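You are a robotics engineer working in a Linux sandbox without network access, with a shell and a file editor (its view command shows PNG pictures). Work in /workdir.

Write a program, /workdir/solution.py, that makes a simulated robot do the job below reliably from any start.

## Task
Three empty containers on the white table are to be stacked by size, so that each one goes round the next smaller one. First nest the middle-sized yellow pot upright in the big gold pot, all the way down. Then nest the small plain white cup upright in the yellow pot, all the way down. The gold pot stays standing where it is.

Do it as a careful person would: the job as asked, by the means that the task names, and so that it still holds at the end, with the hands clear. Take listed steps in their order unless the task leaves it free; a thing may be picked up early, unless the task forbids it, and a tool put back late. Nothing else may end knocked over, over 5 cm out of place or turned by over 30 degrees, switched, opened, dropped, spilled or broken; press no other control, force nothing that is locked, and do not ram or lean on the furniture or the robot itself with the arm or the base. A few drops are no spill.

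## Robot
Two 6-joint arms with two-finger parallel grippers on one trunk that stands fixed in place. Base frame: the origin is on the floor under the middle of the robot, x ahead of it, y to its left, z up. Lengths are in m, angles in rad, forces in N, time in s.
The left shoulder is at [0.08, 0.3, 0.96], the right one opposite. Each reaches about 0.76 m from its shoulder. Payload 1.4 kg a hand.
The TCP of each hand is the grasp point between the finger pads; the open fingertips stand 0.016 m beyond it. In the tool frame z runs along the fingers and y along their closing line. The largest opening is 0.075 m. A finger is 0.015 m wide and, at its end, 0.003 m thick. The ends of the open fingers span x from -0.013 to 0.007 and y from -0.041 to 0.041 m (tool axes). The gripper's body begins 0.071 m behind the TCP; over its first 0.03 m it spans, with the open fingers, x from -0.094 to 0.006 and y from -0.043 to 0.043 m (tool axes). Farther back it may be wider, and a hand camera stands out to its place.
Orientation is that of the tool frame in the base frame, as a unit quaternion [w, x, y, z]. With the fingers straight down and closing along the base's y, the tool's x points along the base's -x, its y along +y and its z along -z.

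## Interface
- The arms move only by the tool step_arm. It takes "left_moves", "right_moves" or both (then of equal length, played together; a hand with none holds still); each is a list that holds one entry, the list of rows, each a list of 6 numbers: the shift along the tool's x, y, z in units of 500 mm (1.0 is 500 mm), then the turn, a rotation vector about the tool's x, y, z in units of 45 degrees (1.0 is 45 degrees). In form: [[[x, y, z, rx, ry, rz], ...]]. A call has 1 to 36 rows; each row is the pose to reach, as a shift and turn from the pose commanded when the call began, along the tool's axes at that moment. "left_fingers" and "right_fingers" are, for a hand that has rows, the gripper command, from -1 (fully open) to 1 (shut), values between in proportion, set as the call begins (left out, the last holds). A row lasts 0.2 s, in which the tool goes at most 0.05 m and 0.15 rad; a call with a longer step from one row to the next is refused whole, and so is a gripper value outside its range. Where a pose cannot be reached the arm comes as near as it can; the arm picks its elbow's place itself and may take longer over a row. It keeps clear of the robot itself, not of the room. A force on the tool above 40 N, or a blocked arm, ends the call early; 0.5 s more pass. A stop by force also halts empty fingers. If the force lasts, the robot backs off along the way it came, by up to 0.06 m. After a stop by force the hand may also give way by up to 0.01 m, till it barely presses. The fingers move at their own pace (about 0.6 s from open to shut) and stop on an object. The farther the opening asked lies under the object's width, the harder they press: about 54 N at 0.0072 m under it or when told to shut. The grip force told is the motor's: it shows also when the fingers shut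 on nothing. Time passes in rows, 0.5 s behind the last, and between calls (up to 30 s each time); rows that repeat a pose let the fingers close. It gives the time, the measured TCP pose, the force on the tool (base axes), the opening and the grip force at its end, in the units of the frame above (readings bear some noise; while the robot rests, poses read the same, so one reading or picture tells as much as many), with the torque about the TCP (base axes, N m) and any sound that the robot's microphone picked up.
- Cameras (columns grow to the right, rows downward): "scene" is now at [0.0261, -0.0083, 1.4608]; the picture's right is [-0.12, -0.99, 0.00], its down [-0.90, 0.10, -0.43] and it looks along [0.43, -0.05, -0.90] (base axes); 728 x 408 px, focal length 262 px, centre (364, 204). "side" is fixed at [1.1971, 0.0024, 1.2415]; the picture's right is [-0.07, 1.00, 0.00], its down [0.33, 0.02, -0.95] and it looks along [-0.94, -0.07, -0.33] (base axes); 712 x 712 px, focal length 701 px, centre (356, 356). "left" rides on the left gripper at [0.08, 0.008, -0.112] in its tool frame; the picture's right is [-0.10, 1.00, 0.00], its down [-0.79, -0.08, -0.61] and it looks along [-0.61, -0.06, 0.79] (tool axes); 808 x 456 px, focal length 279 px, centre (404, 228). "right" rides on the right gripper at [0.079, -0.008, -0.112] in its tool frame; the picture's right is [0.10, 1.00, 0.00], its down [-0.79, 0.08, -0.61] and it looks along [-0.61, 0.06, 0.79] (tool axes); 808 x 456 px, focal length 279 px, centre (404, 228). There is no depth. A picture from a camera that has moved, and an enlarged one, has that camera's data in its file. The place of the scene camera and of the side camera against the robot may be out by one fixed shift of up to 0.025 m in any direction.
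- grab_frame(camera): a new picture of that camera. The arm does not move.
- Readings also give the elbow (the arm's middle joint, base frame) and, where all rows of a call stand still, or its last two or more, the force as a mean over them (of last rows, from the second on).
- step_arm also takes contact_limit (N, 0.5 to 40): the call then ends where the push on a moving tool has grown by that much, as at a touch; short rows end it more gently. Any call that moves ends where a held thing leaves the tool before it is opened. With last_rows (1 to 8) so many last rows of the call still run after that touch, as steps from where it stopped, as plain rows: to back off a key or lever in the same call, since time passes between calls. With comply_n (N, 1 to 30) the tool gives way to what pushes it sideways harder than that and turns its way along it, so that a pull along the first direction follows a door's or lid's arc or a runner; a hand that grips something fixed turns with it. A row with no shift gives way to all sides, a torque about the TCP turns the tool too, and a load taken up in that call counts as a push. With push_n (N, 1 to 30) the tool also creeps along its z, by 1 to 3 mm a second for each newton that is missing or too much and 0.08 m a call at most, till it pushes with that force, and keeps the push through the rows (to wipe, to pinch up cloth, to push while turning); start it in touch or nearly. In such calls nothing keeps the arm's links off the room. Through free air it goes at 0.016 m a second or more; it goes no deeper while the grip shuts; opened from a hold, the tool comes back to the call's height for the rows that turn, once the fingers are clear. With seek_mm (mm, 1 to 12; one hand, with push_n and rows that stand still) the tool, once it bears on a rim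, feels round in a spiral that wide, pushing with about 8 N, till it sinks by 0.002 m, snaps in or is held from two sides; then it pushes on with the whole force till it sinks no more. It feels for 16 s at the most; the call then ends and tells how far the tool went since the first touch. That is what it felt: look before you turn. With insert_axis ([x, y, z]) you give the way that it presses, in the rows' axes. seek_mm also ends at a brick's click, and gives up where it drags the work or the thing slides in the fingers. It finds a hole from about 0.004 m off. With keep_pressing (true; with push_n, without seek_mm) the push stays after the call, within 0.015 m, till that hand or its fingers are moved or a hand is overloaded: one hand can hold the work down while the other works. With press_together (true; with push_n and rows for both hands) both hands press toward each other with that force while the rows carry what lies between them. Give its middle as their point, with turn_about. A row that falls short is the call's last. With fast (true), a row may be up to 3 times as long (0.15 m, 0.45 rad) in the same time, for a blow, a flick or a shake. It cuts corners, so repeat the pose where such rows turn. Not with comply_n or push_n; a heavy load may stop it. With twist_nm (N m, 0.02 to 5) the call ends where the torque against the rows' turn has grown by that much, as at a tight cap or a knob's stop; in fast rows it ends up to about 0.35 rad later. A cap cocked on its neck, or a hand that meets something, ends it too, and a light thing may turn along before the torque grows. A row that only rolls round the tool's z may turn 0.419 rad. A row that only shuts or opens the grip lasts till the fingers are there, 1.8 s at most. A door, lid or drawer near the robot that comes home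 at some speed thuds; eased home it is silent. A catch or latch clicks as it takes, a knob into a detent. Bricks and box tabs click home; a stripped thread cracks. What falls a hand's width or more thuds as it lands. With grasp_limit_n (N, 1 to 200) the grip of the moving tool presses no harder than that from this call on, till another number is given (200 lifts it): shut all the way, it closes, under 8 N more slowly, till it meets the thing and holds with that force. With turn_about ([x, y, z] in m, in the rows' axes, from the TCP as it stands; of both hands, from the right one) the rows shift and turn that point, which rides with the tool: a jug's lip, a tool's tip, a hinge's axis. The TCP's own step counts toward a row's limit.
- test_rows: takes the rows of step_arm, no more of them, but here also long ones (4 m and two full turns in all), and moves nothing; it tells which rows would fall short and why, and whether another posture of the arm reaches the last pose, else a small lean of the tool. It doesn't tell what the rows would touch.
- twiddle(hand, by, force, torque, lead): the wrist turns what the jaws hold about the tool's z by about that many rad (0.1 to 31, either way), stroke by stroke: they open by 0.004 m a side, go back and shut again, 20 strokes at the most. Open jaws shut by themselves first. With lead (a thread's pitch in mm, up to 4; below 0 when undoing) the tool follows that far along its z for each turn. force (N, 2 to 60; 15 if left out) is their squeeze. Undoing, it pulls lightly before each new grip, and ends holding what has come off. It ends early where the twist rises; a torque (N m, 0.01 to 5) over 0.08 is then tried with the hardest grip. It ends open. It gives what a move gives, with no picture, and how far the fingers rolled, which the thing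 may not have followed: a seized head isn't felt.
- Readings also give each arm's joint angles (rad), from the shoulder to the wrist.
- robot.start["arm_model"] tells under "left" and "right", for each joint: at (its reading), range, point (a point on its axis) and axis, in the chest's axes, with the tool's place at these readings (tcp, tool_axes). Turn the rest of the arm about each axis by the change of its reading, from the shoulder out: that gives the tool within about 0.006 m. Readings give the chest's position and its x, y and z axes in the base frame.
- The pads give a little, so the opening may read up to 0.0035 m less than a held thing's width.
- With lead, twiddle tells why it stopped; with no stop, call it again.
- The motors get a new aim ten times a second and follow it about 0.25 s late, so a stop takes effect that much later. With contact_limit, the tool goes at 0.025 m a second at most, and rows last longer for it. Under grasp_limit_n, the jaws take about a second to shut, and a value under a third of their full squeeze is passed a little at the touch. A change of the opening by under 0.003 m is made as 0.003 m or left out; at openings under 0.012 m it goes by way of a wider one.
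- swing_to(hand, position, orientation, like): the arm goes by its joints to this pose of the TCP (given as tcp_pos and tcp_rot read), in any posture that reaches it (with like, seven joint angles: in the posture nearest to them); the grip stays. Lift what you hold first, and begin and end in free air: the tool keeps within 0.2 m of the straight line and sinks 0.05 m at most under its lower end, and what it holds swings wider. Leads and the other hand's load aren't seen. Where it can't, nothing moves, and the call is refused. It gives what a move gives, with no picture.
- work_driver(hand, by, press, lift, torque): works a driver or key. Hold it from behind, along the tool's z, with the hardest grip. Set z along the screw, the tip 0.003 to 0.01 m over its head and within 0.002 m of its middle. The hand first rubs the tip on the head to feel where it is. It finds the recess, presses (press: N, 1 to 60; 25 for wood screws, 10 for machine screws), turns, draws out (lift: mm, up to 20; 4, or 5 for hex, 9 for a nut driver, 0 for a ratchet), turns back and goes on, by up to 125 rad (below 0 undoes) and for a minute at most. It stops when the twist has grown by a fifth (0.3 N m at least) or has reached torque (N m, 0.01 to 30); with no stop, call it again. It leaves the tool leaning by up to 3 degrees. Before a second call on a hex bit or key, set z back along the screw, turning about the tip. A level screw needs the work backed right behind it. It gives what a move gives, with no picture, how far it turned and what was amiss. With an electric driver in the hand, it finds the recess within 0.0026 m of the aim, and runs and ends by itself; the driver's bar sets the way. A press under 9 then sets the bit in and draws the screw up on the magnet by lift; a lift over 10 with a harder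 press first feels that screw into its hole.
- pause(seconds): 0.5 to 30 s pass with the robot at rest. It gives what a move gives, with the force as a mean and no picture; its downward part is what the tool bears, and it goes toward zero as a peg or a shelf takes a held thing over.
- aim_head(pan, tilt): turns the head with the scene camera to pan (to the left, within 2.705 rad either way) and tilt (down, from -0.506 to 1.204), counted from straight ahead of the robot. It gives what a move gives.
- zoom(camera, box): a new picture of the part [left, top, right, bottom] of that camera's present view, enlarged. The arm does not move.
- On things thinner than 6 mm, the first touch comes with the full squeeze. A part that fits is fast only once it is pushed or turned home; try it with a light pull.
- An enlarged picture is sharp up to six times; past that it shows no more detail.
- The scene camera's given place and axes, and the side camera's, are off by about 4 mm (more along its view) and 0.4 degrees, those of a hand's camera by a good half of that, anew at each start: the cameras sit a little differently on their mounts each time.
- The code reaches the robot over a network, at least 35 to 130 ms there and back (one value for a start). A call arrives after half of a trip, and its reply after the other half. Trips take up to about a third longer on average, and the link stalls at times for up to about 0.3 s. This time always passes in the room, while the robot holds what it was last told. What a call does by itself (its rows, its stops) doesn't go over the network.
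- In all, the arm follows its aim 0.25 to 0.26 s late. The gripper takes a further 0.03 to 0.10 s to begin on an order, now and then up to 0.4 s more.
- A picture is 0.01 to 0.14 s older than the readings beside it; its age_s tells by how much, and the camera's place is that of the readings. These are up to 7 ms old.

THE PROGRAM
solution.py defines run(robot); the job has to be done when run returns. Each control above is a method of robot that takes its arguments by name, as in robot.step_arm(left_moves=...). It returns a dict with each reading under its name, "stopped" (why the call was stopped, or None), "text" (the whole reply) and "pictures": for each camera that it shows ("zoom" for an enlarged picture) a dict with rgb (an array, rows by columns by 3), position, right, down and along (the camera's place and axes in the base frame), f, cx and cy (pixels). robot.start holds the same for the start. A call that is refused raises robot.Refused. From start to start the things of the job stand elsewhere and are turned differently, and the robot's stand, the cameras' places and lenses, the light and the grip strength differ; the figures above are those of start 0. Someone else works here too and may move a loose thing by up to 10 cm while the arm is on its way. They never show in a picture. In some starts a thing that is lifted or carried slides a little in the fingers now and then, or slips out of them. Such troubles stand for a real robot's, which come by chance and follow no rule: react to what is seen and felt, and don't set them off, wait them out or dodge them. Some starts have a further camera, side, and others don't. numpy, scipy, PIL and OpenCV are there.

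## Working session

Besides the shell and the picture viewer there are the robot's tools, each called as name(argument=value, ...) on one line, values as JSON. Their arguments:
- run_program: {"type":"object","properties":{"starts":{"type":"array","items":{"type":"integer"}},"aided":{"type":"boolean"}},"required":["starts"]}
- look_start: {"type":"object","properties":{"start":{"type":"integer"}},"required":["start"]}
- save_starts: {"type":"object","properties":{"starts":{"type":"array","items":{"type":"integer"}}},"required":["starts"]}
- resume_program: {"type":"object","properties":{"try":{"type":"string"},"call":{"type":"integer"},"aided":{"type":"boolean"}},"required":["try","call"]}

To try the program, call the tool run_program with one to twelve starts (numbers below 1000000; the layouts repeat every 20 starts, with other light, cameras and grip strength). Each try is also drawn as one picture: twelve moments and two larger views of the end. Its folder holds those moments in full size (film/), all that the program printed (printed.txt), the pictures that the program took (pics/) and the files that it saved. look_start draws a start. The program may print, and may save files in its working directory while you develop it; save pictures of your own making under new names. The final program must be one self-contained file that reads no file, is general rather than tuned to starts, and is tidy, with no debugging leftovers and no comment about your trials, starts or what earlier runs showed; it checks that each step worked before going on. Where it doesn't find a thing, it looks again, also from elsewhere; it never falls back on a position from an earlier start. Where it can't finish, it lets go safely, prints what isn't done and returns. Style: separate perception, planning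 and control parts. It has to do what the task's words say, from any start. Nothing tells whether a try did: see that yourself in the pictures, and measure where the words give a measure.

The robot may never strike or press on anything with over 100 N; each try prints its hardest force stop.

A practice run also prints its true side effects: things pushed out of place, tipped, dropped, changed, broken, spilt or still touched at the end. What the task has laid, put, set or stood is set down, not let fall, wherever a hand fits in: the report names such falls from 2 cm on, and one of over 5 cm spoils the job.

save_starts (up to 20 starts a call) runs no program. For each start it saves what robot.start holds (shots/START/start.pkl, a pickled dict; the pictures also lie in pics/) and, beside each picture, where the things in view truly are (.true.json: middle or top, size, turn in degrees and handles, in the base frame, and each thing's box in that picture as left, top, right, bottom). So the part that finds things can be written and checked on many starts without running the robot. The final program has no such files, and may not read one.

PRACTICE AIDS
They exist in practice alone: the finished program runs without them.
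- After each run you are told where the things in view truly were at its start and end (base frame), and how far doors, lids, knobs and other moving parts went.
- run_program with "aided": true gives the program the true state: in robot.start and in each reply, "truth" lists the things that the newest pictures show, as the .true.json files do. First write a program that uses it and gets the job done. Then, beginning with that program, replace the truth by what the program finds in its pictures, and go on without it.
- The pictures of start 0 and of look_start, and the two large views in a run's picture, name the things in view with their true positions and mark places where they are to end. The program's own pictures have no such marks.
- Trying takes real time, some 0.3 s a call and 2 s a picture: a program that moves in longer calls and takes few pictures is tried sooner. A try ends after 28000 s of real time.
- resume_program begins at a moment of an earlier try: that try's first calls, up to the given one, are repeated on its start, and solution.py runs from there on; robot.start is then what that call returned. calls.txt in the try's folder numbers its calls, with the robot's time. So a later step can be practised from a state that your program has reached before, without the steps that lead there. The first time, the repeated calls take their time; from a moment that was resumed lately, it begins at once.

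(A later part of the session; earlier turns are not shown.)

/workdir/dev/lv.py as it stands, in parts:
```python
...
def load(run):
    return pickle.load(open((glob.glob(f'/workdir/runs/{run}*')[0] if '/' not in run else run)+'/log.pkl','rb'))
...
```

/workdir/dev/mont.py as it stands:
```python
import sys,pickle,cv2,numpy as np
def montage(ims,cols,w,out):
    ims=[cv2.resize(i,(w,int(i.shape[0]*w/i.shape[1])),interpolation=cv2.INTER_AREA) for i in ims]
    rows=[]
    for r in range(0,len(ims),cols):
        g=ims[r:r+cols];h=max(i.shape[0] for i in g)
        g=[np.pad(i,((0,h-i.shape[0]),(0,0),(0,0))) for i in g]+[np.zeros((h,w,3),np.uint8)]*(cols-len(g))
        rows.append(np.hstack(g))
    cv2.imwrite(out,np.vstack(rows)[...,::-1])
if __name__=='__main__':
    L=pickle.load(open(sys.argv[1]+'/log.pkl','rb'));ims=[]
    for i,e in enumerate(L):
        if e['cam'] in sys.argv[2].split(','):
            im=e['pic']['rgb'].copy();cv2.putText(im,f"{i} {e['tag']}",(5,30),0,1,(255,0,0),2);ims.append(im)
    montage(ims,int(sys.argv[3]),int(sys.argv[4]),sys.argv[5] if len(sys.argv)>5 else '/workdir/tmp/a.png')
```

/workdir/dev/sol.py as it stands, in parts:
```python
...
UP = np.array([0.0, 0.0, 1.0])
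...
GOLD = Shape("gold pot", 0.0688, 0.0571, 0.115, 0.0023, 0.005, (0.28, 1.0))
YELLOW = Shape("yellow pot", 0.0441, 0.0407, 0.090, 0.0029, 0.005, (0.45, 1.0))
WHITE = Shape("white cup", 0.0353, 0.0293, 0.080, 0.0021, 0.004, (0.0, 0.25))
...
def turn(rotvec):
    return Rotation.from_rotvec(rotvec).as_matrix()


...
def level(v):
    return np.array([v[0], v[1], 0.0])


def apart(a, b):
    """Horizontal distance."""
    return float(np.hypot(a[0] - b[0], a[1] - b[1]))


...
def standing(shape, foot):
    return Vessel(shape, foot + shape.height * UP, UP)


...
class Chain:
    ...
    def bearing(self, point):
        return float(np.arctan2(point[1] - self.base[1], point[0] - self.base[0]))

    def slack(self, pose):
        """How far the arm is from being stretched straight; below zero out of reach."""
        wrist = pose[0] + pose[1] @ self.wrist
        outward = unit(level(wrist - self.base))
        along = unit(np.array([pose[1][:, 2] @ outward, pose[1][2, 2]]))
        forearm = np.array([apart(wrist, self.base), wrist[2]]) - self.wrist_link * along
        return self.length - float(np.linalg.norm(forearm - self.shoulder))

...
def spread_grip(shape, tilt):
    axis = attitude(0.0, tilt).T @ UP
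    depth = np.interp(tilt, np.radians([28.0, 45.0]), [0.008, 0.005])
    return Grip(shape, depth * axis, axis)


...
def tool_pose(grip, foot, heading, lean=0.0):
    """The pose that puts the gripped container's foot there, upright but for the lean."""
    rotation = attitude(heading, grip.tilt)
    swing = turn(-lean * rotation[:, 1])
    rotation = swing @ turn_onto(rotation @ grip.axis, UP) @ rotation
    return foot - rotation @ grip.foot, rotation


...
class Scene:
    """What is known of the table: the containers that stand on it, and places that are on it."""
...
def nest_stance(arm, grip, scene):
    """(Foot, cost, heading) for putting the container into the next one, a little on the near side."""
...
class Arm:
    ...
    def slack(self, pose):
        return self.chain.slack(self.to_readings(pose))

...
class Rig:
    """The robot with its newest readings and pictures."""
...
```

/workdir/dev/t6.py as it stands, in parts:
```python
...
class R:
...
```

```bash
cd /workdir; cat dev/p1_per.py; cat dev/spy.py; cat dev/t6.py; cat dev/lv.py; cat dev/build.sh
```

```text
# ---------------------------------------------------------------------------
# Perception
# ---------------------------------------------------------------------------

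HIDDEN, NEAR, FAR = 0, 1, 2     # how much of a container a pixel can show
FAINT, PLAUSIBLE, SURE, CERTAIN = 0.28, 0.42, 0.55, 0.7     # grades of a match


class View:
    """A picture with its camera.

    `blinds` are convex bodies that hide all that lies behind them.  `fingers` reach
    into a container from above and so hide only the far side of its rim.
    """

    def __init__(self, picture, blinds=(), fingers=()):
        self.rgb = np.ascontiguousarray(picture["rgb"], dtype=np.uint8)
        self.eye = np.array(picture["position"], float)
        self.basis = unit(np.array([picture[k] for k in ("right", "down", "along")], float))
        self.focal = float(picture["f"])
        self.centre = np.array([picture["cx"], picture["cy"]]) - 0.5
        self.size = np.array(self.rgb.shape[1::-1])
        self.lab = cv2.cvtColor(self.rgb.astype(np.float32) / 255, cv2.COLOR_RGB2Lab)
        self.lab[..., 1:] *= 0.5
        self.hsv = cv2.cvtColor(cv2.blur(self.rgb.astype(np.float32) / 255, (3, 3)),
                                cv2.COLOR_RGB2HSV)
        self.clear = np.pad(np.full(self.size[::-1] - 4, FAR, np.uint8), 2)
        for corners in fingers:
            self.clear[self.cover(corners) & (self.clear == FAR)] = NEAR
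        for corners in blinds:
            self.clear[self.cover(corners)] = HIDDEN
        self.fields = {}

    def depth(self, points):
        return (points - self.eye) @ self.basis[2]

    def project(self, points):
        local = (points - self.eye) @ self.basis.T
        return self.centre + self.focal * local[..., :2] / np.maximum(local[..., 2:], 1e-3)

    def cover(self, corners):
        """The pixels that a convex body covers."""
        mask = np.zeros_like(self.clear)
        corners = corners[self.depth(corners) > 0.01]
        if len(corners) > 2:
            pixels = np.clip(self.project(corners), -2e4, 2e4).astype(np.int32)
            cv2.fillConvexPoly(mask, cv2.convexHull(pixels), 1)
        return mask > 0

    def without(self, corners):
        """This view, less what a convex body hides."""
        view = copy(self)
        view.clear = self.clear * ~self.cover(corners)
        return view

    def past(self, vessel):
        """This view, less what the vessel's near wall hides of things within it."""
        view = copy(self)
        wall = self.cover(vessel.hull()) > self.cover(vessel.mouth(-2 * vessel.shape.wall))
        view.clear = self.clear * ~wall
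        return view

    def sample(self, image, pixels):
        index = np.clip(np.rint(pixels), 0, self.size - 1).astype(int)
        return image[index[..., 1], index[..., 0]]

    def radius_of(self, vessel):
        """The radius of the vessel's rim, in pixels."""
        return self.focal * vessel.shape.radius / max(self.depth(vessel.rim), 0.05)

    def edges(self, blur):
        """Smoothed colours, their noise, and edge directions as doubled-angle vectors."""
        blur = round(float(blur), 1)
        if blur not in self.fields:
            smooth = cv2.GaussianBlur(self.lab, (0, 0), blur)
            gx = cv2.Sobel(smooth, cv2.CV_32F, 1, 0, scale=1 / 8)
            gy = cv2.Sobel(smooth, cv2.CV_32F, 0, 1, scale=1 / 8)
            xx, yy, xy = (gx * gx).sum(2), (gy * gy).sum(2), (gx * gy).sum(2)
            noise = max(2.0 * np.sqrt(np.percentile((xx + yy)[::3, ::3], 25)), 0.5 / blur)
            field = np.dstack([yy - xx, -2 * xy]) / (xx + yy + noise ** 2)[..., None]
            self.fields[blur] = smooth, noise, field
        return self.fields[blur]

    def tinted(self, shape, pixels):
        """Whether these pixels have the container's colour."""
        hue, saturation, value = np.moveaxis(self.sample(self.hsv, pixels), -1, 0)
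        low, high = shape.saturation
        if low == 0:
            return (saturation <= high) & (value > 0.3)
        return (saturation >= low) & (hue > 24) & (hue < 68) & (value > 0.1)


class Outline:
    """The edges that a container shows to a camera, as sampled curves."""

    def __init__(self, shape, count):
        self.shape = shape
        t = (np.arange(count) + 0.5) / count
        along = (np.arange(count // 2) + 0.5) / (count // 2)
        far, near = (1 - 2 * t, 2 * np.pi * t), (2 * t - 1, 0.0)
        inner = shape.radius - shape.wall
        taper = shape.radius + (shape.foot_radius - shape.radius) * along
        # A sample's angle is (factor * silhouette angle + offset).  The weights hold
        # for a camera above the rim, beside the wall and below the foot.
        curves = [
            (*far, shape.radius, 0.0, FAR, (1.0, 0.0, 0.0)),
            (*near, inner, 0.0, NEAR, (1.0, 0.0, 0.0)),
            (*far, inner, 0.0, FAR, (0.25, 0.0, 0.0)),
            (*near, shape.radius, 0.0, NEAR, (0.25, 1.0, 1.0)),
            (*near, shape.foot_radius, shape.height, NEAR, (0.6, 0.6, 0.6)),
            (*far, shape.foot_radius, shape.height, FAR, (0.0, 0.0, 1.0)),
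            (1.0, 0.0, taper, shape.height * along, NEAR, (1.3, 1.3, 1.3)),
            (-1.0, 0.0, taper, shape.height * along, NEAR, (1.3, 1.3, 1.3)),
        ]
        columns = [np.broadcast_arrays(*curve[:5], *curve[5]) for curve in curves]
        table = np.concatenate(columns, axis=1)
        self.factor, self.offset, self.radius, self.drop, self.side = table[:5]
        self.weights = table[5:]
        self.straight = np.arange(table.shape[1]) >= table.shape[1] - 2 * len(along)

    def _frames(self, eye, rims, axes):
        shape = self.shape
        rise = ((eye - rims) * axes).sum(1)
        radial = eye - rims - rise[:, None] * axes
        widening = (shape.radius - shape.foot_radius) / shape.height
        cosine = (shape.radius + widening * rise) / np.maximum(np.linalg.norm(radial, axis=1), 1e-6)
        facing = unit(radial)
        silhouette = np.arccos(np.clip(cosine, -0.99, 0.99))
        return rise, facing[:, None], np.cross(axes, facing)[:, None], silhouette[:, None]

    def draw(self, view, rims, axes):
        """Pixels, unit tangents and weights of the samples, for many poses at once."""
        shape = self.shape
        rise, facing, beside, silhouette = self._frames(view.eye, rims, axes)
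        angle = (self.factor * silhouette + self.offset)[..., None]
        cos, sin = np.cos(angle), np.sin(angle)
        outward = cos * facing + sin * beside
        points = rims[:, None] + self.radius[:, None] * outward - self.drop[:, None] * axes[:, None]
        slant = axes[:, None] + outward * (shape.radius - shape.foot_radius) / shape.height
        tangents = np.where(self.straight[:, None], slant, cos * beside - sin * facing)
        pixels = view.project(points)
        tangents = unit(view.project(points + 1e-4 * tangents) - pixels)
        return pixels, tangents, self.weights[(rise < 0).astype(int) + (rise < -shape.height)]

    def wall_pixels(self, view, rims, axes):
        """Pixels spread over the outer wall that faces the camera, and over the opening."""
        shape = self.shape
        _, facing, beside, silhouette = self._frames(view.eye, rims, axes)
        share, drop = np.array(list(product(np.linspace(-0.6, 0.6, 5), (0.2, 0.5, 0.8)))).T
        angle = (share * silhouette)[..., None]
        radius = shape.radius + (shape.foot_radius - shape.radius) * drop
        wall = (radius[:, None] * (np.cos(angle) * facing + np.sin(angle) * beside)
                - shape.height * drop[:, None] * axes[:, None])
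        a, b = shape.radius * np.array(list(product((-0.5, 0.0, 0.5), repeat=2))).T[..., None]
        return view.project(rims[:, None] + np.hstack([wall, a * facing + b * beside]))


def agreement(view, outline, rims, axes, blur, visible=0.5):
    """How well each pose's outline and colour agree with the picture, up to 1.

    A pose that shows less than the `visible` share of its outline is marked down.
    """
    pixels, tangents, weights = outline.draw(view, rims, axes)
    seen = weights * (view.sample(view.clear, pixels) >= outline.side)
    field = view.sample(view.edges(blur)[2], pixels)
    tx, ty = tangents[..., 0], tangents[..., 1]
    aligned = field[..., 0] * (tx * tx - ty * ty) + field[..., 1] * 2 * tx * ty
    edges = (seen * aligned).sum(1) / np.maximum(seen.sum(1), visible * weights.sum(1))
    wall = outline.wall_pixels(view, rims, axes)
    bare = view.sample(view.clear, wall) == FAR
    tint = ((view.tinted(outline.shape, wall) * bare).sum(1) + 0.5) / (bare.sum(1) + 0.5)
    return edges * np.clip(tint / 0.7, 0.0, 1.0)


def nearest_edges(view, pixels, tangents, sides, window, blur):
    """Signed distance to the best edge across each outline sample, and trust in it."""
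    smooth, noise, _ = view.edges(blur)
    normals = tangents[:, ::-1] * [-1, 1]
    steps = np.linspace(-1.0, 1.0, 25) * (window + blur)
    spots = (pixels[:, None, None] + normals[:, None, None] * steps[:, None, None]
             + tangents[:, None, None] * np.array([-1.5, 0.0, 1.5])[:, None] * blur)
    profile = np.stack([map_coordinates(smooth[..., k], [spots[..., 1], spots[..., 0]], order=1,
                                        mode="nearest").mean(2) for k in range(3)], -1)
    pitch = steps[1] - steps[0]
    slope = np.linalg.norm(np.gradient(profile, pitch, axis=1), axis=2)
    before, middle, after = slope[:, :-2], slope[:, 1:-1], slope[:, 2:]
    strength = middle ** 2 / (middle ** 2 + noise ** 2)
    shown = view.sample(view.clear, spots[:, 1:-1, 1]) >= sides[:, None]
    peaks = (middle >= before) & (middle > after) & shown
    appeal = peaks * np.sqrt(middle) * strength * np.exp(-(steps[1:-1] / window) ** 2)
    best = np.arange(len(pixels)), appeal.argmax(1)
    bend = np.minimum(before[best] - 2 * middle[best] + after[best], -1e-9)
    distance = steps[1:-1][best[1]] + pitch * np.clip((before - after)[best] / (2 * bend), -0.5, 0.5)
    return normals, distance, peaks[best] * strength[best]


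@dataclass(frozen=True)
class Doubt:
    """How far a guess may be off: sideways, in height, and in the direction of its axis."""

    sideways: float
    height: float
    lean: float

    @property
    def scales(self):
        return np.array([self.sideways, self.sideways, self.height, self.lean, self.lean])


def varied(guess, changes):
    """Rims and axes of the guess under rows of changes (shift x, y, z; two leans)."""
    return guess.rim + changes[:, :3], unit(guess.axis + changes[:, 3:] @ across(guess.axis))


def refine(view, guess, doubt, change):
    """Pull the outline onto the picture's edges; returns the change from the guess."""
    outline = Outline(guess.shape, 32)
    probes = np.vstack([np.zeros(5), np.diag([1e-4] * 3 + [1e-3] * 2)])
    rims, _ = varied(guess, change[None])
    radius = view.radius_of(replace(guess, rim=rims[0]))
    for share in (0.12, 0.12, 0.08, 0.08, 0.05, 0.05, 0.03, 0.03, 0.02, 0.02):
        window = max(share * radius, 1.5)
        pixels, tangents, weights = outline.draw(view, *varied(guess, change + probes))
        used = (weights[0] > 0) & (view.sample(view.clear, pixels[0]) >= outline.side)
        if used.sum() < 12:
            break
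        pixels, weights = pixels[:, used], weights[0, used]
        normals, distance, trust = nearest_edges(view, pixels[0], tangents[0, used], outline.side[used],
                                                 window, 2.0 if window > 6 else 1.0)
        jacobian = ((pixels[1:] - pixels[0]) * normals).sum(2).T / probes.sum(1)[1:]
        step = np.zeros(5)
        for _ in range(3):
            misfit = (distance - jacobian @ step) / (0.5 * window)
            weighted = jacobian.T * (weights * trust / (1 + misfit ** 2) / (2.0 * window) ** 2)
            step = np.linalg.solve(weighted @ jacobian + np.diag(doubt.scales ** -2.0),
                                   weighted @ distance - change / doubt.scales ** 2)
        change = change + step
    return change


def locate(view, guess, doubt, visible=0.5):
    """The pose near the guess that fits the picture best, with its match."""
    random = np.random.default_rng(0)
    coarse, fine = Outline(guess.shape, 10), Outline(guess.shape, 32)
    radius = view.radius_of(guess)
    spread = doubt.scales
    changes = random.normal(size=(2500, 5)) * spread
    for share in (0.12, 0.07, 0.04):
        score = agreement(view, coarse, *varied(guess, changes), max(share * radius, 1.0), visible)
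        score -= 0.005 * ((changes / doubt.scales) ** 2).sum(1)
        best = changes[np.argsort(-score)[:30]]
        spread = np.minimum(0.6 * spread, share * np.array([1.5 * guess.shape.radius] * 3 + [0.6] * 2))
        changes = np.vstack([best, np.repeat(best, 40, 0) + random.normal(size=(1200, 5)) * spread])
    changes = np.array([refine(view, guess, doubt, change) for change in best[[0, 3, 9, 20]]])
    rims, axes = varied(guess, changes)
    score = agreement(view, fine, rims, axes, max(0.015 * radius, 1.0), visible)
    k = int(np.argmax(score - 0.003 * ((changes / doubt.scales) ** 2).sum(1)))
    return Vessel(guess.shape, rims[k], axes[k], float(score[k]))


def candidates(view, shape, rims, count):
    """The best-fitting few of many upright poses, no two of them at the same place."""
    outline, axes = Outline(shape, 10), np.tile(UP, (len(rims), 1))
    parts = np.array_split(np.arange(len(rims)), len(rims) // 4000 + 1)
    blur = max(0.1 * view.radius_of(Vessel(shape, rims.mean(0), UP)), 1.0)
    score = np.concatenate([agreement(view, outline, rims[k], axes[k], blur) for k in parts])
    pixels, found = view.project(rims), []
    while len(found) < count and score.max() > 0.2:
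        k = int(score.argmax())
        found.append(Vessel(shape, rims[k], axes[k], float(score[k])))
        score[np.linalg.norm(pixels - pixels[k], axis=1) < view.radius_of(found[-1])] = 0.0
    return found


def find_standing(overview, close_up, shape, table, doubt):
    """The likeliest place of a container on the table, and the close-up that shows it."""
    xs, ys = np.meshgrid(np.arange(0.1, 0.9, 0.008), np.arange(-0.7, 0.8, 0.008))
    rims = np.column_stack([xs.ravel(), ys.ravel(), np.full(xs.size, table + shape.height)])
    best, best_view = None, None
    for guess in candidates(overview, shape, rims, 4):
        view = close_up(guess.middle)
        seen = locate(view, guess, doubt)
        if abs(seen.foot[2] - table) < 0.05 and seen.match >= (best.match if best else PLAUSIBLE):
            best, best_view = replace(seen, axis=UP), view
        if best and best.match >= CERTAIN:
            break
    return best, best_view


def contents(view, gold):
    """The containers that stand in the gold pot."""
    view, doubt = view.past(gold), Doubt(0.012, 0.004, 0.02)
    cup = locate(view, standing(WHITE, gold.seat + YELLOW.floor * UP), doubt)
    around = view.without(cup.mouth(0.001)) if cup.match >= FAINT else view
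    pot = locate(around, standing(YELLOW, gold.seat), doubt)
    if cup.match >= FAINT and pot.match >= PLAUSIBLE:
        cup = locate(view.past(pot), standing(WHITE, pot.seat), doubt)
    return [seen for seen in (pot, cup) if seen.match >= PLAUSIBLE]


def find_load(view, expected):
    """Where a held container is, or None; it may have slid and turned on the fingers."""
    near = locate(view, expected, Doubt(0.004, 0.004, 0.05))
    far = locate(view, expected, Doubt(0.008, 0.01, 0.15))
    seen = far if far.match > near.match + 0.05 else near
    return seen if seen.match >= SURE else None


"""dev harness: runs sol with logs; the truth is only printed, never used"""
import sys,pickle,inspect,time,traceback,cv2,numpy as np
import sol
from sol import *
np.set_printoptions(precision=1,suppress=True,linewidth=200)
NAME={'yellow pot':'marker pot','gold pot':'pencil pot','white cup':'mixing cup'}
class Spy:
    def __init__(s,robot):
        s.robot=robot;s.start=robot.start;s.Refused=robot.Refused;s.T={t['name']:t for t in robot.start.get('truth',[])};s.n=0;s.cost={};s.moves=[];s.t=0;s.cam=''
    def __getattr__(s,name):
        f=getattr(s.robot,name)
        def call(**k):
            t=time.time();r=f(**k);s.n+=1;s.cost[name]=s.cost.get(name,0)+np.array([1,time.time()-t])
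            if name=='step_arm': s.moves.append((k,{a:b for a,b in r.items() if a not in('pictures','truth','text')}))
            for t in r.get('truth',[]): s.T[t['name']]=t
            if 'time' in r: s.t=r['time']
            if 'camera' in k: s.cam=k['camera']+('z' if name=='zoom' else '')
            x=[l for l in r['text'].split('\n') if any(w in l for w in('sound','hear','short','thud'))]
            if r.get('stopped') or x: print(f'   !! #{s.n}',r.get('stopped'),x)
            return r
        return call
def tstr(T,shape):
    t=T.get(NAME[shape.name])
    return f"true {np.array(t['centre'][:2])*1e3} z{t['foot_top_z'][0]*1e3:.0f} tilt{t['tilt']}" if t else ''
def draw(view,vs,txt):
    im=view.rgb.copy();im[view.clear==0]=im[view.clear==0]*0.6+np.array([0,60,0])
    for x in vs:
        px,_,w=Outline(x.shape,24).draw(view,x.rim[None],x.axis[None])
        for p,k in zip(px[0],w[0]):
            if k>.3 and abs(p).max()<5000: cv2.circle(im,(int(round(p[0])),int(round(p[1]))),2,(255,0,0),-1)
    cv2.putText(im,txt,(5,im.shape[0]-12),0,.8,(0,255,255),2);return im
def run(robot,hook=None):
    out=sys.stdout;sys.stdout=open('dbg.txt','w',buffering=1);spy=Spy(robot);log=[];t0=time.time()
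    def say(*a): print(*a,file=out);print(*a)
    sol.print=lambda *a: say(f'[{spy.t:.0f}s #{spy.n}]',*a)
    loc=sol.locate
    def locate(view,guess,doubt,*a,**k):
        v=loc(view,guess,doubt,*a,**k);who='/'.join(f.function for f in inspect.stack(0)[1:3][::-1]);i=len(log)
        print(f"  [{i}] #{spy.n} {spy.cam} {who} {guess.shape.name} m{v.match:.2f} d{(v.rim-guess.rim)*1e3} a{np.degrees(angle_between(v.axis,guess.axis)):.1f} mid{v.middle[:2]*1e3} z{v.foot[2]*1e3:.0f} lean{np.degrees(v.lean):.1f} | {tstr(spy.T,guess.shape)}")
        log.append(dict(jpg=cv2.imencode('.png',view.rgb)[1],clear2=cv2.imencode('.png',view.clear)[1],eye=view.eye,basis=view.basis,focal=view.focal,centre=view.centre,guess=guess,doubt=doubt,seen=v,T=dict(spy.T),cam=spy.cam,who=who,n=spy.n))
        return v
    sol.locate=locate
    go=Arm.go
    def go2(s,way,*a,**k):
        try: go(s,way,*a,**k)
        finally:
            p,R=s.pose;print(f"  #{spy.n} t{spy.t} {s.side} {inspect.stack(0)[1].function} at{p*1e3} err{(p-way[-1][0])*1e3} {np.degrees(turn_of(R@way[-1][1].T))} gap{s.gap} F{s.read('wrist_force')} off{s.offset*1e3} tw{np.degrees(turn_of(s.twist))}")
    Arm.go=go2
    pl=sol.plan_leg
    def plan(*a,**k):
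        l=pl(*a,**k)
        print('PLAN',l and f"{l.grip.shape.name} {l.arm.side} tilt{np.degrees(np.arctan2(-l.grip.axis[0],-l.grip.axis[2])):.0f} pinch{l.grip.pinched} nests{l.nests} h{l.height*1e3:.0f} foot{l.foot*1e3} c{l.cost:.1f}");return l
    sol.plan_leg=plan
    job=Job(spy)
    if hook: hook(job,spy,say)
    try: job.run()
    except Exception: say(traceback.format_exc())
    pickle.dump(log,open('log.pkl','wb'));pickle.dump(({a:b for a,b in robot.start.items() if a!='pictures'},spy.moves),open('moves.pkl','wb'));print(spy.cost)
    say(f'real {time.time()-t0:.0f}s',*[f"| {s.name} {tstr(spy.T,s)}" for s in (GOLD,YELLOW,WHITE)])
from ev import *
import sol,sys
class R:
    def __init__(s,st): s.start=st
def plan(rig,V,places,shapes=(YELLOW,WHITE)):
    sc=Scene(dict(V),places);o=[]
    for sh in shapes:
        for k in range(4):
            f=sc.vessels[sh].foot;leg=plan_leg(ways_to_hold(rig.arms,sh),rig.arms,sc,f)
            if leg is None: o.append('NONE');return o
            a=leg.arm
            o.append(f"{sh.name[0]}:{a.side[0].upper()}{'P' if leg.grip.pinched else ''}{np.degrees(leg.grip.tilt):.0f} h{leg.from_heading-a.chain.bearing(f):.1f},{leg.to_heading-a.chain.bearing(leg.foot):.1f} c{leg.cost:.1f} {'N' if leg.nests else str(np.round(leg.foot[:2]*100))+('low' if leg.height<.85 else 'HIGH')}")
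            sc.vessels[sh]=standing(sh,leg.foot)
            if leg.nests: break
    return o
def layouts():
    for s,L in sorted(list(logs('../runs/005_start*'))+list(logs('../runs/006_start*')),key=lambda x:x[0]):
        yield s,Rig(R(pickle.load(open(f'../shots/{s}/start.pkl','rb')))),{SH[n]:truth(L[0],n) for n in SH}
if __name__=='__main__':
    for s,rig,V in layouts():
        t=time.time();o=plan(rig,V,[v.foot for v in V.values()]);print(s,f'{time.time()-t:.1f}s',' | '.join(o))
"""python lv.py run idx,idx,a-b [cols width]"""
import sys,pickle,glob
from spy import *
from mont import montage
def load(run):
    return pickle.load(open((glob.glob(f'/workdir/runs/{run}*')[0] if '/' not in run else run)+'/log.pkl','rb'))
def viewof(e,old=False):
    rgb=cv2.imdecode(e['jpg'],1);b=e['basis']
    v=View(dict(rgb=rgb,position=e['eye'],right=b[0],down=b[1],along=b[2],f=e['focal'],cx=e['centre'][0]+.5,cy=e['centre'][1]+.5))
    if 'clear2' in e: v.clear=cv2.imdecode(e['clear2'],0);return v
    c=np.unpackbits(e['clear'])[:v.clear.size].reshape(v.clear.shape);v.clear=c*2
    if e['cam'] in SIDES and not old:
        m=c==0;m[:2]=m[-2:]=False;m[:,:2]=m[:,-2:]=False;m[int(.70*len(m)):]=False;v.clear[m]=1
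    return v
if __name__=='__main__':
    L=pickle.load(open('/workdir/runs/'+sys.argv[1]+'/log.pkl','rb'));idx=[]
    for p in sys.argv[2].split(','):
        a,*b=p.split('-');idx+=range(int(a),int((b or [a])[0])+1)
    montage([draw(viewof(L[i]),[L[i]['seen']],f"{i} {L[i]['who'].split('/')[-1]} m{L[i]['seen'].match:.2f}") for i in idx if i<len(L)],int(sys.argv[3]) if len(sys.argv)>3 else 3,int(sys.argv[4]) if len(sys.argv)>4 else 520,'/workdir/tmp/a.png')
cd /workdir/dev; cat p0_head.py p1_per.py $(ls p2_*.py p3_*.py p4_*.py 2>/dev/null) > sol.py
```

```bash
cd /workdir; ls runs/014_start23; cat runs/014_start23/printed.txt | head -50; cat runs/014_start23/dbg.txt | cut -c1-260 | head -150
```

```text
calls.txt
dbg.txt
film
film.png
log.pkl
moves.pkl
pics
printed.txt
solution.py
[74s #42] Setback: there is no way to bring the white cup to its place.
[79s #46] Setback: there is no way to bring the white cup to its place.
[83s #50] Setback: there is no way to bring the white cup to its place.
[88s #54] Setback: there is no way to bring the white cup to its place.
[93s #58] Setback: there is no way to bring the white cup to its place.
[93s #58] Not done: the white cup was not seen to stand in the yellow pot.
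real 297s | gold pot true [ 596. -112.] z760 tilt0 | yellow pot true [ 602. -114.] z765 tilt0 | white cup true [562. 390.] z760 tilt0
  #1 t1.9 left park at[397.6 299.5 954.6] err[-0.4 -0.4 -0.4] [-0.1  0.  -0. ] gap0.075 F[ 2.8  0.7 -0.9] off[0. 0. 0.] tw[0. 0. 0.]
  #2 t4.9 left park at[ 300.   400.7 1051.6] err[ 0.4 -0.4  1.6] [ 0.2 -0.1 -0.2] gap0.012 F[ 1.3 -1.2  0.8] off[0. 0. 0.] tw[0. 0. 0.]
  #3 t6.7 right park at[ 398.3 -300.5  954.4] err[-1.9 -0.3 -0.6] [-0.1  0.1  0. ] gap0.075 F[ 0.5  0.  -1. ] off[0. 0. 0.] tw[0. 0. 0.]
  #4 t9.5 right park at[ 319.3 -326.9 1051.3] err[ 0.5 -0.8  1.3] [-0.2 -0.4 -0.1] gap0.0117 F[2.1 1.2 2.6] off[0. 0. 0.] tw[0. 0. 0.]
  [0] #7 scenez search/find_standing gold pot m0.93 d[ 4.  -5.6 -6.9] a0.3 mid[ 608.2 -113.8] z753 lean0.3 | true [ 596. -112.] z760 tilt0
  [1] #7 scenez search/contents white cup m0.01 d[ 7.4 11.7  0.6] a0.1 mid[ 615.3 -102. ] z764 lean0.1 | true [562. 390.] z760 tilt0
  [2] #7 scenez search/contents yellow pot m0.16 d[  2.7 -21.4   1.1] a0.1 mid[ 610.7 -135. ] z759 lean0.1 | true [532. 122.] z760 tilt0
  [3] #8 scenez search/find_standing yellow pot m0.98 d[-3.3  2.  -0.6] a0.5 mid[545. 118.] z753 lean0.5 | true [532. 122.] z760 tilt0
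  [4] #9 scenez search/find_standing white cup m0.89 d[-4.1 -4.  -2.4] a0.3 mid[576.1 384.1] z751 lean0.3 | true [562. 390.] z760 tilt0
PLAN yellow pot right tilt42 pinchFalse nestsTrue h898 foot[ 603.3 -115.2  758.1] c0.9
  #10 t19.9 right fetch at[506.2  87.1 941.6] err[-0.6  1.8 -1. ] [ 0.1  0.4 -0.2] gap0.0117 F[-4.5 -5.  -1. ] off[0. 0. 0.] tw[0. 0. 0.]
  [5] #11 right fetch/sight yellow pot m0.96 d[ -6.6 -11.6 -11.2] a5.5 mid[536.1 102.6] z742 lean5.5 | true [532. 122.] z760 tilt0
PLAN yellow pot right tilt45 pinchFalse nestsTrue h898 foot[ 603.3 -115.2  758.1] c2.0
  #12 t24.0 right settle at[546.1 120.3 879.4] err[2.4 3.2 6.9] [ 0.8 -0.9  0.5] gap0.0117 F[2.  2.2 3.3] off[1.8 2.3 7.6] tw[-1.6 -5.1  1.3]
  #13 t25.2 right settle at[540.4 113.  865.2] err[-3.3 -4.1 -7.3] [-0.8  0.9 -0. ] gap0.0117 F[-3.  -2.1  1.6] off[1.8 2.3 7.6] tw[-1.6 -5.1  1.3]
  [6] #14 right fetch/sight yellow pot m0.93 d[4.9 0.3 2.2] a0.3 mid[549.4 118.1] z755 lean0.3 | true [532. 122.] z760 tilt0
  #15 t27.8 right settle at[546.4 117.5 840.1] err[2.7 0.4 2.6] [ 0.1 -0.4  0.2] gap0.0117 F[-2.  -1.7  1. ] off[-3.3  1.9  5.4] tw[-1.5 -5.4  1.3]
  #16 t29.0 right settle at[539.8 115.4 831.7] err[-3.9 -1.7 -5.8] [-0.2  0.4 -0.1] gap0.0117 F[-5.9 -4.6 -1.7] off[-3.3  1.9  5.4] tw[-1.5 -5.4  1.3]
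  [7] #17 right fetch/sight yellow pot m0.84 d[-0.1  2.2 -0.4] a0.2 mid[544.6 120.3] z752 lean0.2 | true [532. 122.] z760 tilt0
  #18 t30.7 right settle at[546.7 121.  844.8] err[3.  3.9 7.3] [ 0.5 -0.6  0.3] gap0.0117 F[8.6 5.7 0.2] off[-3.2 -0.3  5.8] tw[-1.4 -5.3  1.2]
  #19 t31.9 right settle at[542.5 112.7 835.1] err[-1.2 -4.4 -2.4] [-0.4  0.4 -0.4] gap0.0117 F[-8.1 -7.2 -1.4] off[-3.2 -0.3  5.8] tw[-1.4 -5.3  1.2]
  [8] #20 right fetch/sight yellow pot m0.85 d[ 2.  -1.7  0.3] a0.3 mid[546.9 116.4] z753 lean0.3 | true [532. 122.] z760 tilt0
  #21 t33.7 right settle at[547.3 120.  841. ] err[3.6 2.8 3.5] [ 0.2 -0.5 -0.1] gap0.0117 F[0.4 1.1 1.6] off[-5.2  1.4  5.5] tw[-1.5 -5.   1.3]
  #22 t34.9 right settle at[541.  114.9 829.2] err[-2.7 -2.3 -8.3] [-0.3  0.2  0.2] gap0.0117 F[ 2.6  1.9 -2.4] off[-5.2  1.4  5.5] tw[-1.5 -5.   1.3]
  [9] #23 right fetch/sight yellow pot m0.86 d[-0.2  0.1 -0.3] a0.4 mid[544.1 118.1] z752 lean0.4 | true [532. 122.] z760 tilt0
  #25 t44.1 right settle at[539.6 113.1 857.1] err[ -3.1  -3.2 -10.4] [-1.6  1.8  0. ] gap0.067 F[ 5.7  4.4 -2. ] off[-4.9  1.3  5.8] tw[-1.3 -5.3  1.1]
  #26 t45.5 right settle at[539.3 115.1 868.6] err[-3.4 -1.2  1.1] [-0.   0.   0.2] gap0.067 F[-0.3 -0.6 -3.6] off[-4.9  1.3  5.8] tw[-1.3 -5.3  1.1]
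  [10] #27 right check_load/find_load yellow pot m0.92 d[-2.9 -1.4 -7.7] a0.3 mid[537.4 114.6] z776 lean1.9 | true [524. 116.] z781 tilt2
  [11] #27 right check_load/find_load yellow pot m0.92 d[-2.9 -1.4 -7.8] a0.2 mid[537.4 114.6] z776 lean1.9 | true [524. 116.] z781 tilt2
PLAN yellow pot right tilt45 pinchFalse nestsTrue h898 foot[ 603.3 -115.2  758.1] c0.0
  #28 t52.6 right carry at[ 605.5 -112.1  986.7] err[-1.3  2.8 -4. ] [0.8 0.3 0.3] gap0.0671 F[6.6 3.  0.7] off[-4.9  1.3  5.8] tw[-1.3 -5.3  1.1]
  [12] #29 right check_load/find_load yellow pot m0.93 d[1.5 0.2 2.8] a0.3 mid[ 603.5 -111.6] z897 lean0.7 | true [ 598. -108.] z904 tilt1
  [13] #29 right check_load/find_load yellow pot m0.92 d[1.5 0.2 2.8] a0.4 mid[ 603.6 -111.6] z897 lean0.7 | true [ 598. -108.] z904 tilt1
  [14] #30 scenez lower/watch_nesting gold pot m0.93 d[ 0.1 -0.1 -0.1] a0.2 mid[ 608.2 -113.8] z753 lean0.2 | true [ 596. -112.] z760 tilt0
  [15] #30 scenez lower/watch_nesting yellow pot m0.95 d[3.9 2.5 1.7] a1.0 mid[ 608.2 -109. ] z899 lean1.4 | true [ 598. -108.] z904 tilt1
  #31 t56.1 right lower at[ 604.2 -115.5  968.1] err[-1.1 -0.4 -1.8] [ 0.2  0.2 -0.1] gap0.0671 F[ 3.9  2.8 -0.8] off[-1.1  3.8  7.6] tw[-1.2 -6.3  1.1]
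  [16] #32 scenez lower/watch_nesting gold pot m0.94 d[ 0.  -0.1 -0. ] a0.2 mid[ 608.1 -113.9] z753 lean0.2 | true [ 596. -112.] z760 tilt0
  [17] #32 scenez lower/watch_nesting yellow pot m0.95 d[0.8 0.9 1.2] a0.2 mid[ 603.  -114.5] z880 lean0.2 | true [ 593. -113.] z884 tilt1
  #33 t59.0 right lower at[ 606.8 -114.8  947.1] err[1.5 0.3 9.2] [ 0.2 -0.6 -0. ] gap0.0671 F[ 2.8  2.3 -0.3] off[-0.3  4.9  8.8] tw[-1.2 -6.5  1. ]
  [18] #34 scenez lower/watch_nesting gold pot m0.94 d[ 0.2 -0.3  0.1] a0.2 mid[ 608.3 -114. ] z753 lean0.2 | true [ 596. -112.] z760 tilt0
  [19] #34 scenez lower/watch_nesting yellow pot m0.96 d[ 0.2 -0.   1.3] a0.2 mid[ 605.6 -114.8] z859 lean0.8 | true [ 596. -114.] z863 tilt0
  #35 t64.6 right lower at[ 610.8 -114.1  849.3] err[5.5 1.  5.4] [ 0.1 -1.  -0.1] gap0.0672 F[2.6 1.6 2.2] off[-0.3  5.1 10.1] tw[-1.1 -6.7  1. ]
  #37 t68.8 right park at[ 616.1 -113.8  948.9] err[5.2 0.2 0.8] [ 0.1 -1.1 -0.1] gap0.0122 F[ 1.   0.9 -2.2] off[-0.3  5.1 10.1] tw[-1.1 -6.7  1. ]
  #38 t73.0 right park at[ 316.8 -324.1 1053.9] err[-2.   1.9  3.9] [-0.  -1.1 -0.2] gap0.0122 F[2.5 1.4 1.8] off[-0.3  5.1 10.1] tw[-1.1 -6.7  1. ]
  [20] #41 scenez search/find_standing gold pot m0.93 d[ 4.4 -5.9 -7.1] a0.1 mid[ 608.5 -113.9] z753 lean0.1 | true [ 596. -112.] z760 tilt0
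  [21] #41 scenez search/contents white cup m0.04 d[-1.2  1.5 -0.2] a0.1 mid[ 607.1 -112.5] z763 lean0.1 | true [562. 390.] z760 tilt0
  [22] #41 scenez search/contents yellow pot m0.97 d[ 4.2 -1.2  1.5] a0.3 mid[ 612.9 -115.2] z759 lean0.3 | true [ 602. -114.] z765 tilt0
  [23] #42 scenez search/find_standing white cup m0.89 d[-4.2 -4.  -2.2] a0.3 mid[576.  384.1] z751 lean0.3 | true [562. 390.] z760 tilt0
PLAN None
[74s #42] Setback: there is no way to bring the white cup to its place.
  [24] #45 scenez search/find_standing gold pot m0.93 d[ 4.5 -5.9 -7.2] a0.1 mid[ 608.6 -113.9] z753 lean0.1 | true [ 596. -112.] z760 tilt0
  [25] #45 scenez search/contents white cup m0.03 d[-1.5 -0.3 -0.2] a0.1 mid[ 607.  -114.2] z763 lean0.1 | true [562. 390.] z760 tilt0
  [26] #45 scenez search/contents yellow pot m0.97 d[ 4.1 -1.2  1.5] a0.3 mid[ 612.9 -115.2] z759 lean0.3 | true [ 602. -114.] z765 tilt0
  [27] #46 scenez search/find_standing white cup m0.89 d[-4.  -3.9 -2.2] a0.3 mid[576.2 384.1] z751 lean0.3 | true [562. 390.] z760 tilt0
PLAN None
[79s #46] Setback: there is no way to bring the white cup to its place.
  [28] #49 scenez search/find_standing gold pot m0.93 d[ 4.5 -5.9 -7.2] a0.1 mid[ 608.6 -113.9] z753 lean0.1 | true [ 596. -112.] z760 tilt0
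  [29] #49 scenez search/contents white cup m0.03 d[-1.9 -1.7 -0.3] a0.2 mid[ 606.5 -115.6] z763 lean0.2 | true [562. 390.] z760 tilt0
  [30] #49 scenez search/contents yellow pot m0.96 d[ 4.2 -1.2  1.5] a0.3 mid[ 612.9 -115.2] z759 lean0.3 | true [ 602. -114.] z765 tilt0
  [31] #50 scenez search/find_standing white cup m0.89 d[-4.  -3.9 -2.3] a0.3 mid[576.2 384.2] z751 lean0.3 | true [562. 390.] z760 tilt0
PLAN None
[83s #50] Setback: there is no way to bring the white cup to its place.
  [32] #53 scenez search/find_standing gold pot m0.93 d[ 4.5 -5.9 -7.2] a0.1 mid[ 608.6 -113.9] z753 lean0.1 | true [ 596. -112.] z760 tilt0
  [33] #53 scenez search/contents white cup m0.03 d[-1.8 -1.8 -0.3] a0.1 mid[ 606.6 -115.6] z763 lean0.1 | true [562. 390.] z760 tilt0
  [34] #53 scenez search/contents yellow pot m0.97 d[ 4.1 -1.2  1.5] a0.3 mid[ 612.8 -115.2] z759 lean0.3 | true [ 602. -114.] z765 tilt0
  [35] #54 scenez search/find_standing white cup m0.89 d[-4.1 -4.  -2.2] a0.3 mid[576.1 384.1] z751 lean0.3 | true [562. 390.] z760 tilt0
PLAN None
[88s #54] Setback: there is no way to bring the white cup to its place.
  [36] #57 scenez search/find_standing gold pot m0.93 d[ 4.5 -5.9 -7.2] a0.1 mid[ 608.6 -113.9] z753 lean0.1 | true [ 596. -112.] z760 tilt0
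  [37] #57 scenez search/contents white cup m0.03 d[-1.6 -0.2  0.1] a0.1 mid[ 606.9 -114.2] z763 lean0.1 | true [562. 390.] z760 tilt0
  [38] #57 scenez search/contents yellow pot m0.96 d[ 4.1 -1.2  1.6] a0.3 mid[ 612.9 -115.2] z759 lean0.3 | true [ 602. -114.] z765 tilt0
  [39] #58 scenez search/find_standing white cup m0.89 d[-4.3 -4.1 -1.9] a0.3 mid[575.9 384. ] z751 lean0.3 | true [562. 390.] z760 tilt0
PLAN None
[93s #58] Setback: there is no way to bring the white cup to its place.
[93s #58] Not done: the white cup was not seen to stand in the yellow pot.
{'step_arm': array([ 23. , 164.2]), 'aim_head': array([ 6. , 23.2]), 'grab_frame': array([13. , 25.9]), 'zoom': array([16. , 50.3])}
real 297s | gold pot true [ 596. -112.] z760 tilt0 | yellow pot true [ 602. -114.] z765 tilt0 | white cup true [562. 390.] z760 tilt0
```

```bash
cd /workdir/dev; cat ev.py | head -40; cat > t20.py <<'E'
from t6 import *
st=pickle.load(open('../runs/014_start23/moves.pkl','rb'))[0]
rig=Rig(R(st));a=rig.arms[1]
a.offset=np.array([-0.3,5.1,10.1])*1e-3;a.twist=turn(np.radians([-1.1,-6.7,1.]))
g=standing(GOLD,np.array([.6085,-.1139,.753]));y=standing(YELLOW,np.array([.6129,-.1152,.759]));c=standing(WHITE,np.array([.576,.384,.751]))
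sc=Scene({GOLD:g,YELLOW:y,WHITE:c},[g.foot,np.array([.545,.118,.753]),c.foot])
print([x.chain.base for x in rig.arms])
for arm in rig.arms:
  for t in (28,31,33,35,38,42,45):
    gr=spread_grip(WHITE,np.radians(t));foot,cost,h=nest_stance(arm,gr,sc);hd=arm.chain.bearing(foot)
    print(arm.side,t,cost,'r',round(apart(foot,arm.chain.base),3),'slack up',[round(arm.slack(tool_pose(gr,foot,hd,np.radians(l)))*1e3) for l in (0,5,10)],'above',[round(arm.slack(tool_pose(gr,level(foot)+sc.clear_height*UP,hd,np.radians(l)))*1e3) for l in (0,10,17,22)])
E
python t20.py
```

```text
import sys,pickle,glob,time
from sol import *
from mont import montage
np.set_printoptions(precision=1,suppress=True,linewidth=170)
SH={'marker pot':YELLOW,'pencil pot':GOLD,'mixing cup':WHITE}
def truth(e,n):
    t=e['T'][n];return Vessel(SH[n],np.array([*t['centre'][:2],t['foot_top_z'][1]]),UP)
def overlay(view,v,txt='',crop=True):
    im=view.rgb.copy();im[view.clear==0]=im[view.clear==0]*0.6+np.array([0,60,0])
    for x in (v if isinstance(v,list) else [v]):
        px,_,w=Outline(x.shape,24).draw(view,x.rim[None],x.axis[None])
        for p,k in zip(px[0],w[0]):
            if k>.3 and abs(p).max()<5000: cv2.circle(im,(int(round(p[0])),int(round(p[1]))),1,(255,0,0),-1)
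    cv2.putText(im,txt,(5,im.shape[0]-12),0,.9,(0,0,255),2);return im
def logs(pat):
    for d in sorted(glob.glob(pat),key=lambda d:int(d.split('start')[1])): yield int(d.split('start')[1]),pickle.load(open(d+'/log.pkl','rb'))
[array([0.1, 0.3, 0.9]), array([ 0.1, -0.3,  0.9])]
left 28 inf r 0.688 slack up [-88, -61, -34] above [-126, -71, -33, -6]
left 31 inf r 0.688 slack up [-75, -48, -22] above [-113, -59, -21, 6]
left 33 inf r 0.688 slack up [-67, -40, -14] above [-105, -50, -12, 14]
left 35 inf r 0.688 slack up [-59, -32, -6] above [-96, -42, -4, 22]
left 38 inf r 0.688 slack up [-47, -20, 5] above [-84, -30, 7, 33]
left 42 inf r 0.688 slack up [-31, -5, 20] above [-67, -14, 23, 47]
left 45 inf r 0.688 slack up [-19, 6, 30] above [-55, -2, 34, 58]
right 28 3.4024748892524235 r 0.58 slack up [-7, 21, 48] above [-49, 4, 43, 70]
right 31 1.4657205939744076 r 0.58 slack up [6, 33, 61] above [-37, 17, 55, 83]
right 33 0.6220313049178895 r 0.58 slack up [14, 42, 69] above [-29, 25, 64, 91]
right 35 0.13529683311477356 r 0.58 slack up [23, 50, 77] above [-21, 34, 72, 99]
right 38 0.0 r 0.58 slack up [35, 62, 89] above [-8, 46, 85, 112]
right 42 0.0 r 0.58 slack up [52, 79, 105] above [9, 63, 101, 128]
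right 45 0.0 r 0.58 slack up [64, 90, 116] above [21, 76, 113, 139]
```

```bash
cd /workdir/dev; python - <<'E'
from lv import *
import glob
from PIL import Image
ims=[]
for s in (21,22,23,24,26,27,28,29,32,36,37,39):
    f=sorted(glob.glob(f'/workdir/runs/014_start{s}/pics/*scene*.png'))
    ims.append(np.array(Image.open(f[0] if len(f)<2 or '000' not in f[0] else f[1]).convert('RGB')))
montage(ims,3,640,'/workdir/tmp/a.png')
E
ls /workdir/runs/014_start23/pics | head; python t6.py
```

```text
000_left.json
000_left.png
000_right.json
000_right.png
000_scene.json
000_scene.png
000_side.json
000_side.png
007_scene.json
007_scene.png
0 0.3s y:R42 h0.0,0.0 c0.8 N | w:L28 h0.0,0.0 c0.0 [46.  9.]low | w:R28 h0.0,0.0 c0.0 N
1 1.5s y:R42 h0.0,0.0 c0.5 N | w:L33 h0.0,0.0 c0.4 [58.  3.]low | w:R35 h0.0,0.0 c2.0 N
2 0.1s y:L35 h0.0,0.0 c0.2 N | w:L33 h0.0,0.0 c0.5 N
3 1.2s y:R42 h0.0,0.0 c0.7 N | w:L31 h0.0,0.0 c0.0 [55.  4.]low | w:R33 h-0.2,0.0 c0.7 N
4 0.1s y:L28 h0.0,0.0 c0.0 N | w:L28 h0.6,0.0 c0.7 N
5 0.5s y:R38 h0.0,0.0 c0.3 N | w:L28 h0.0,0.0 c0.0 [49.  5.]low | w:R28 h0.0,0.0 c0.0 N
6 3.7s y:RP60 h-0.2,0.0 c1.4 [53.  6.]low | y:R33 h0.0,0.0 c0.1 N | w:L28 h0.0,0.0 c0.0 [53.  6.]low | w:R31 h0.0,0.0 c0.1 N
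7 0.1s y:L33 h0.0,0.0 c0.1 N | w:L31 h0.0,0.0 c0.0 N
8 2.1s y:R28 h0.0,0.0 c0.0 N | w:LP48 h0.0,0.0 c0.9 [51.  3.]low | w:R28 h0.0,0.0 c0.0 N
9 2.4s y:L28 h0.0,0.0 c0.0 [53.  9.]low | y:R38 h0.0,0.0 c0.3 N | w:L31 h0.0,-0.2 c0.1 [55.  4.]low | w:R33 h-0.2,0.0 c0.6 N
10 0.8s y:R35 h0.0,0.0 c0.2 N | w:L28 h0.0,0.0 c0.0 [50.  8.]low | w:R31 h0.0,0.0 c0.0 N
11 0.9s y:R35 h0.0,0.0 c0.1 N | w:L28 h0.0,0.0 c0.0 [51.  5.]low | w:R28 h0.0,0.0 c0.0 N
12 2.1s y:R45 h0.0,0.0 c1.4 N | w:L28 h0.0,0.0 c0.0 [49.  1.]low | w:R28 h0.0,0.0 c0.0 N
14 1.1s y:R35 h0.0,0.0 c0.1 N | w:L28 h0.0,0.0 c0.0 [53.  5.]low | w:R33 h-0.2,0.0 c0.2 N
15 0.0s y:L28 h0.0,0.0 c0.0 N | w:L28 h0.0,0.0 c0.0 N
16 0.7s y:R28 h0.0,0.0 c0.0 N | w:L28 h0.0,0.0 c0.0 [54. -0.]low | w:R28 h0.0,0.0 c0.0 N
17 0.2s y:R38 h0.0,0.0 c0.3 N | w:L35 h0.0,0.0 c0.7 N
19 0.7s y:L33 h0.0,0.0 c0.1 [52.  0.]low | y:R28 h0.0,0.0 c0.0 N | w:L28 h0.0,0.0 c0.0 [52.  0.]low | w:R28 h0.0,0.0 c0.0 N
```

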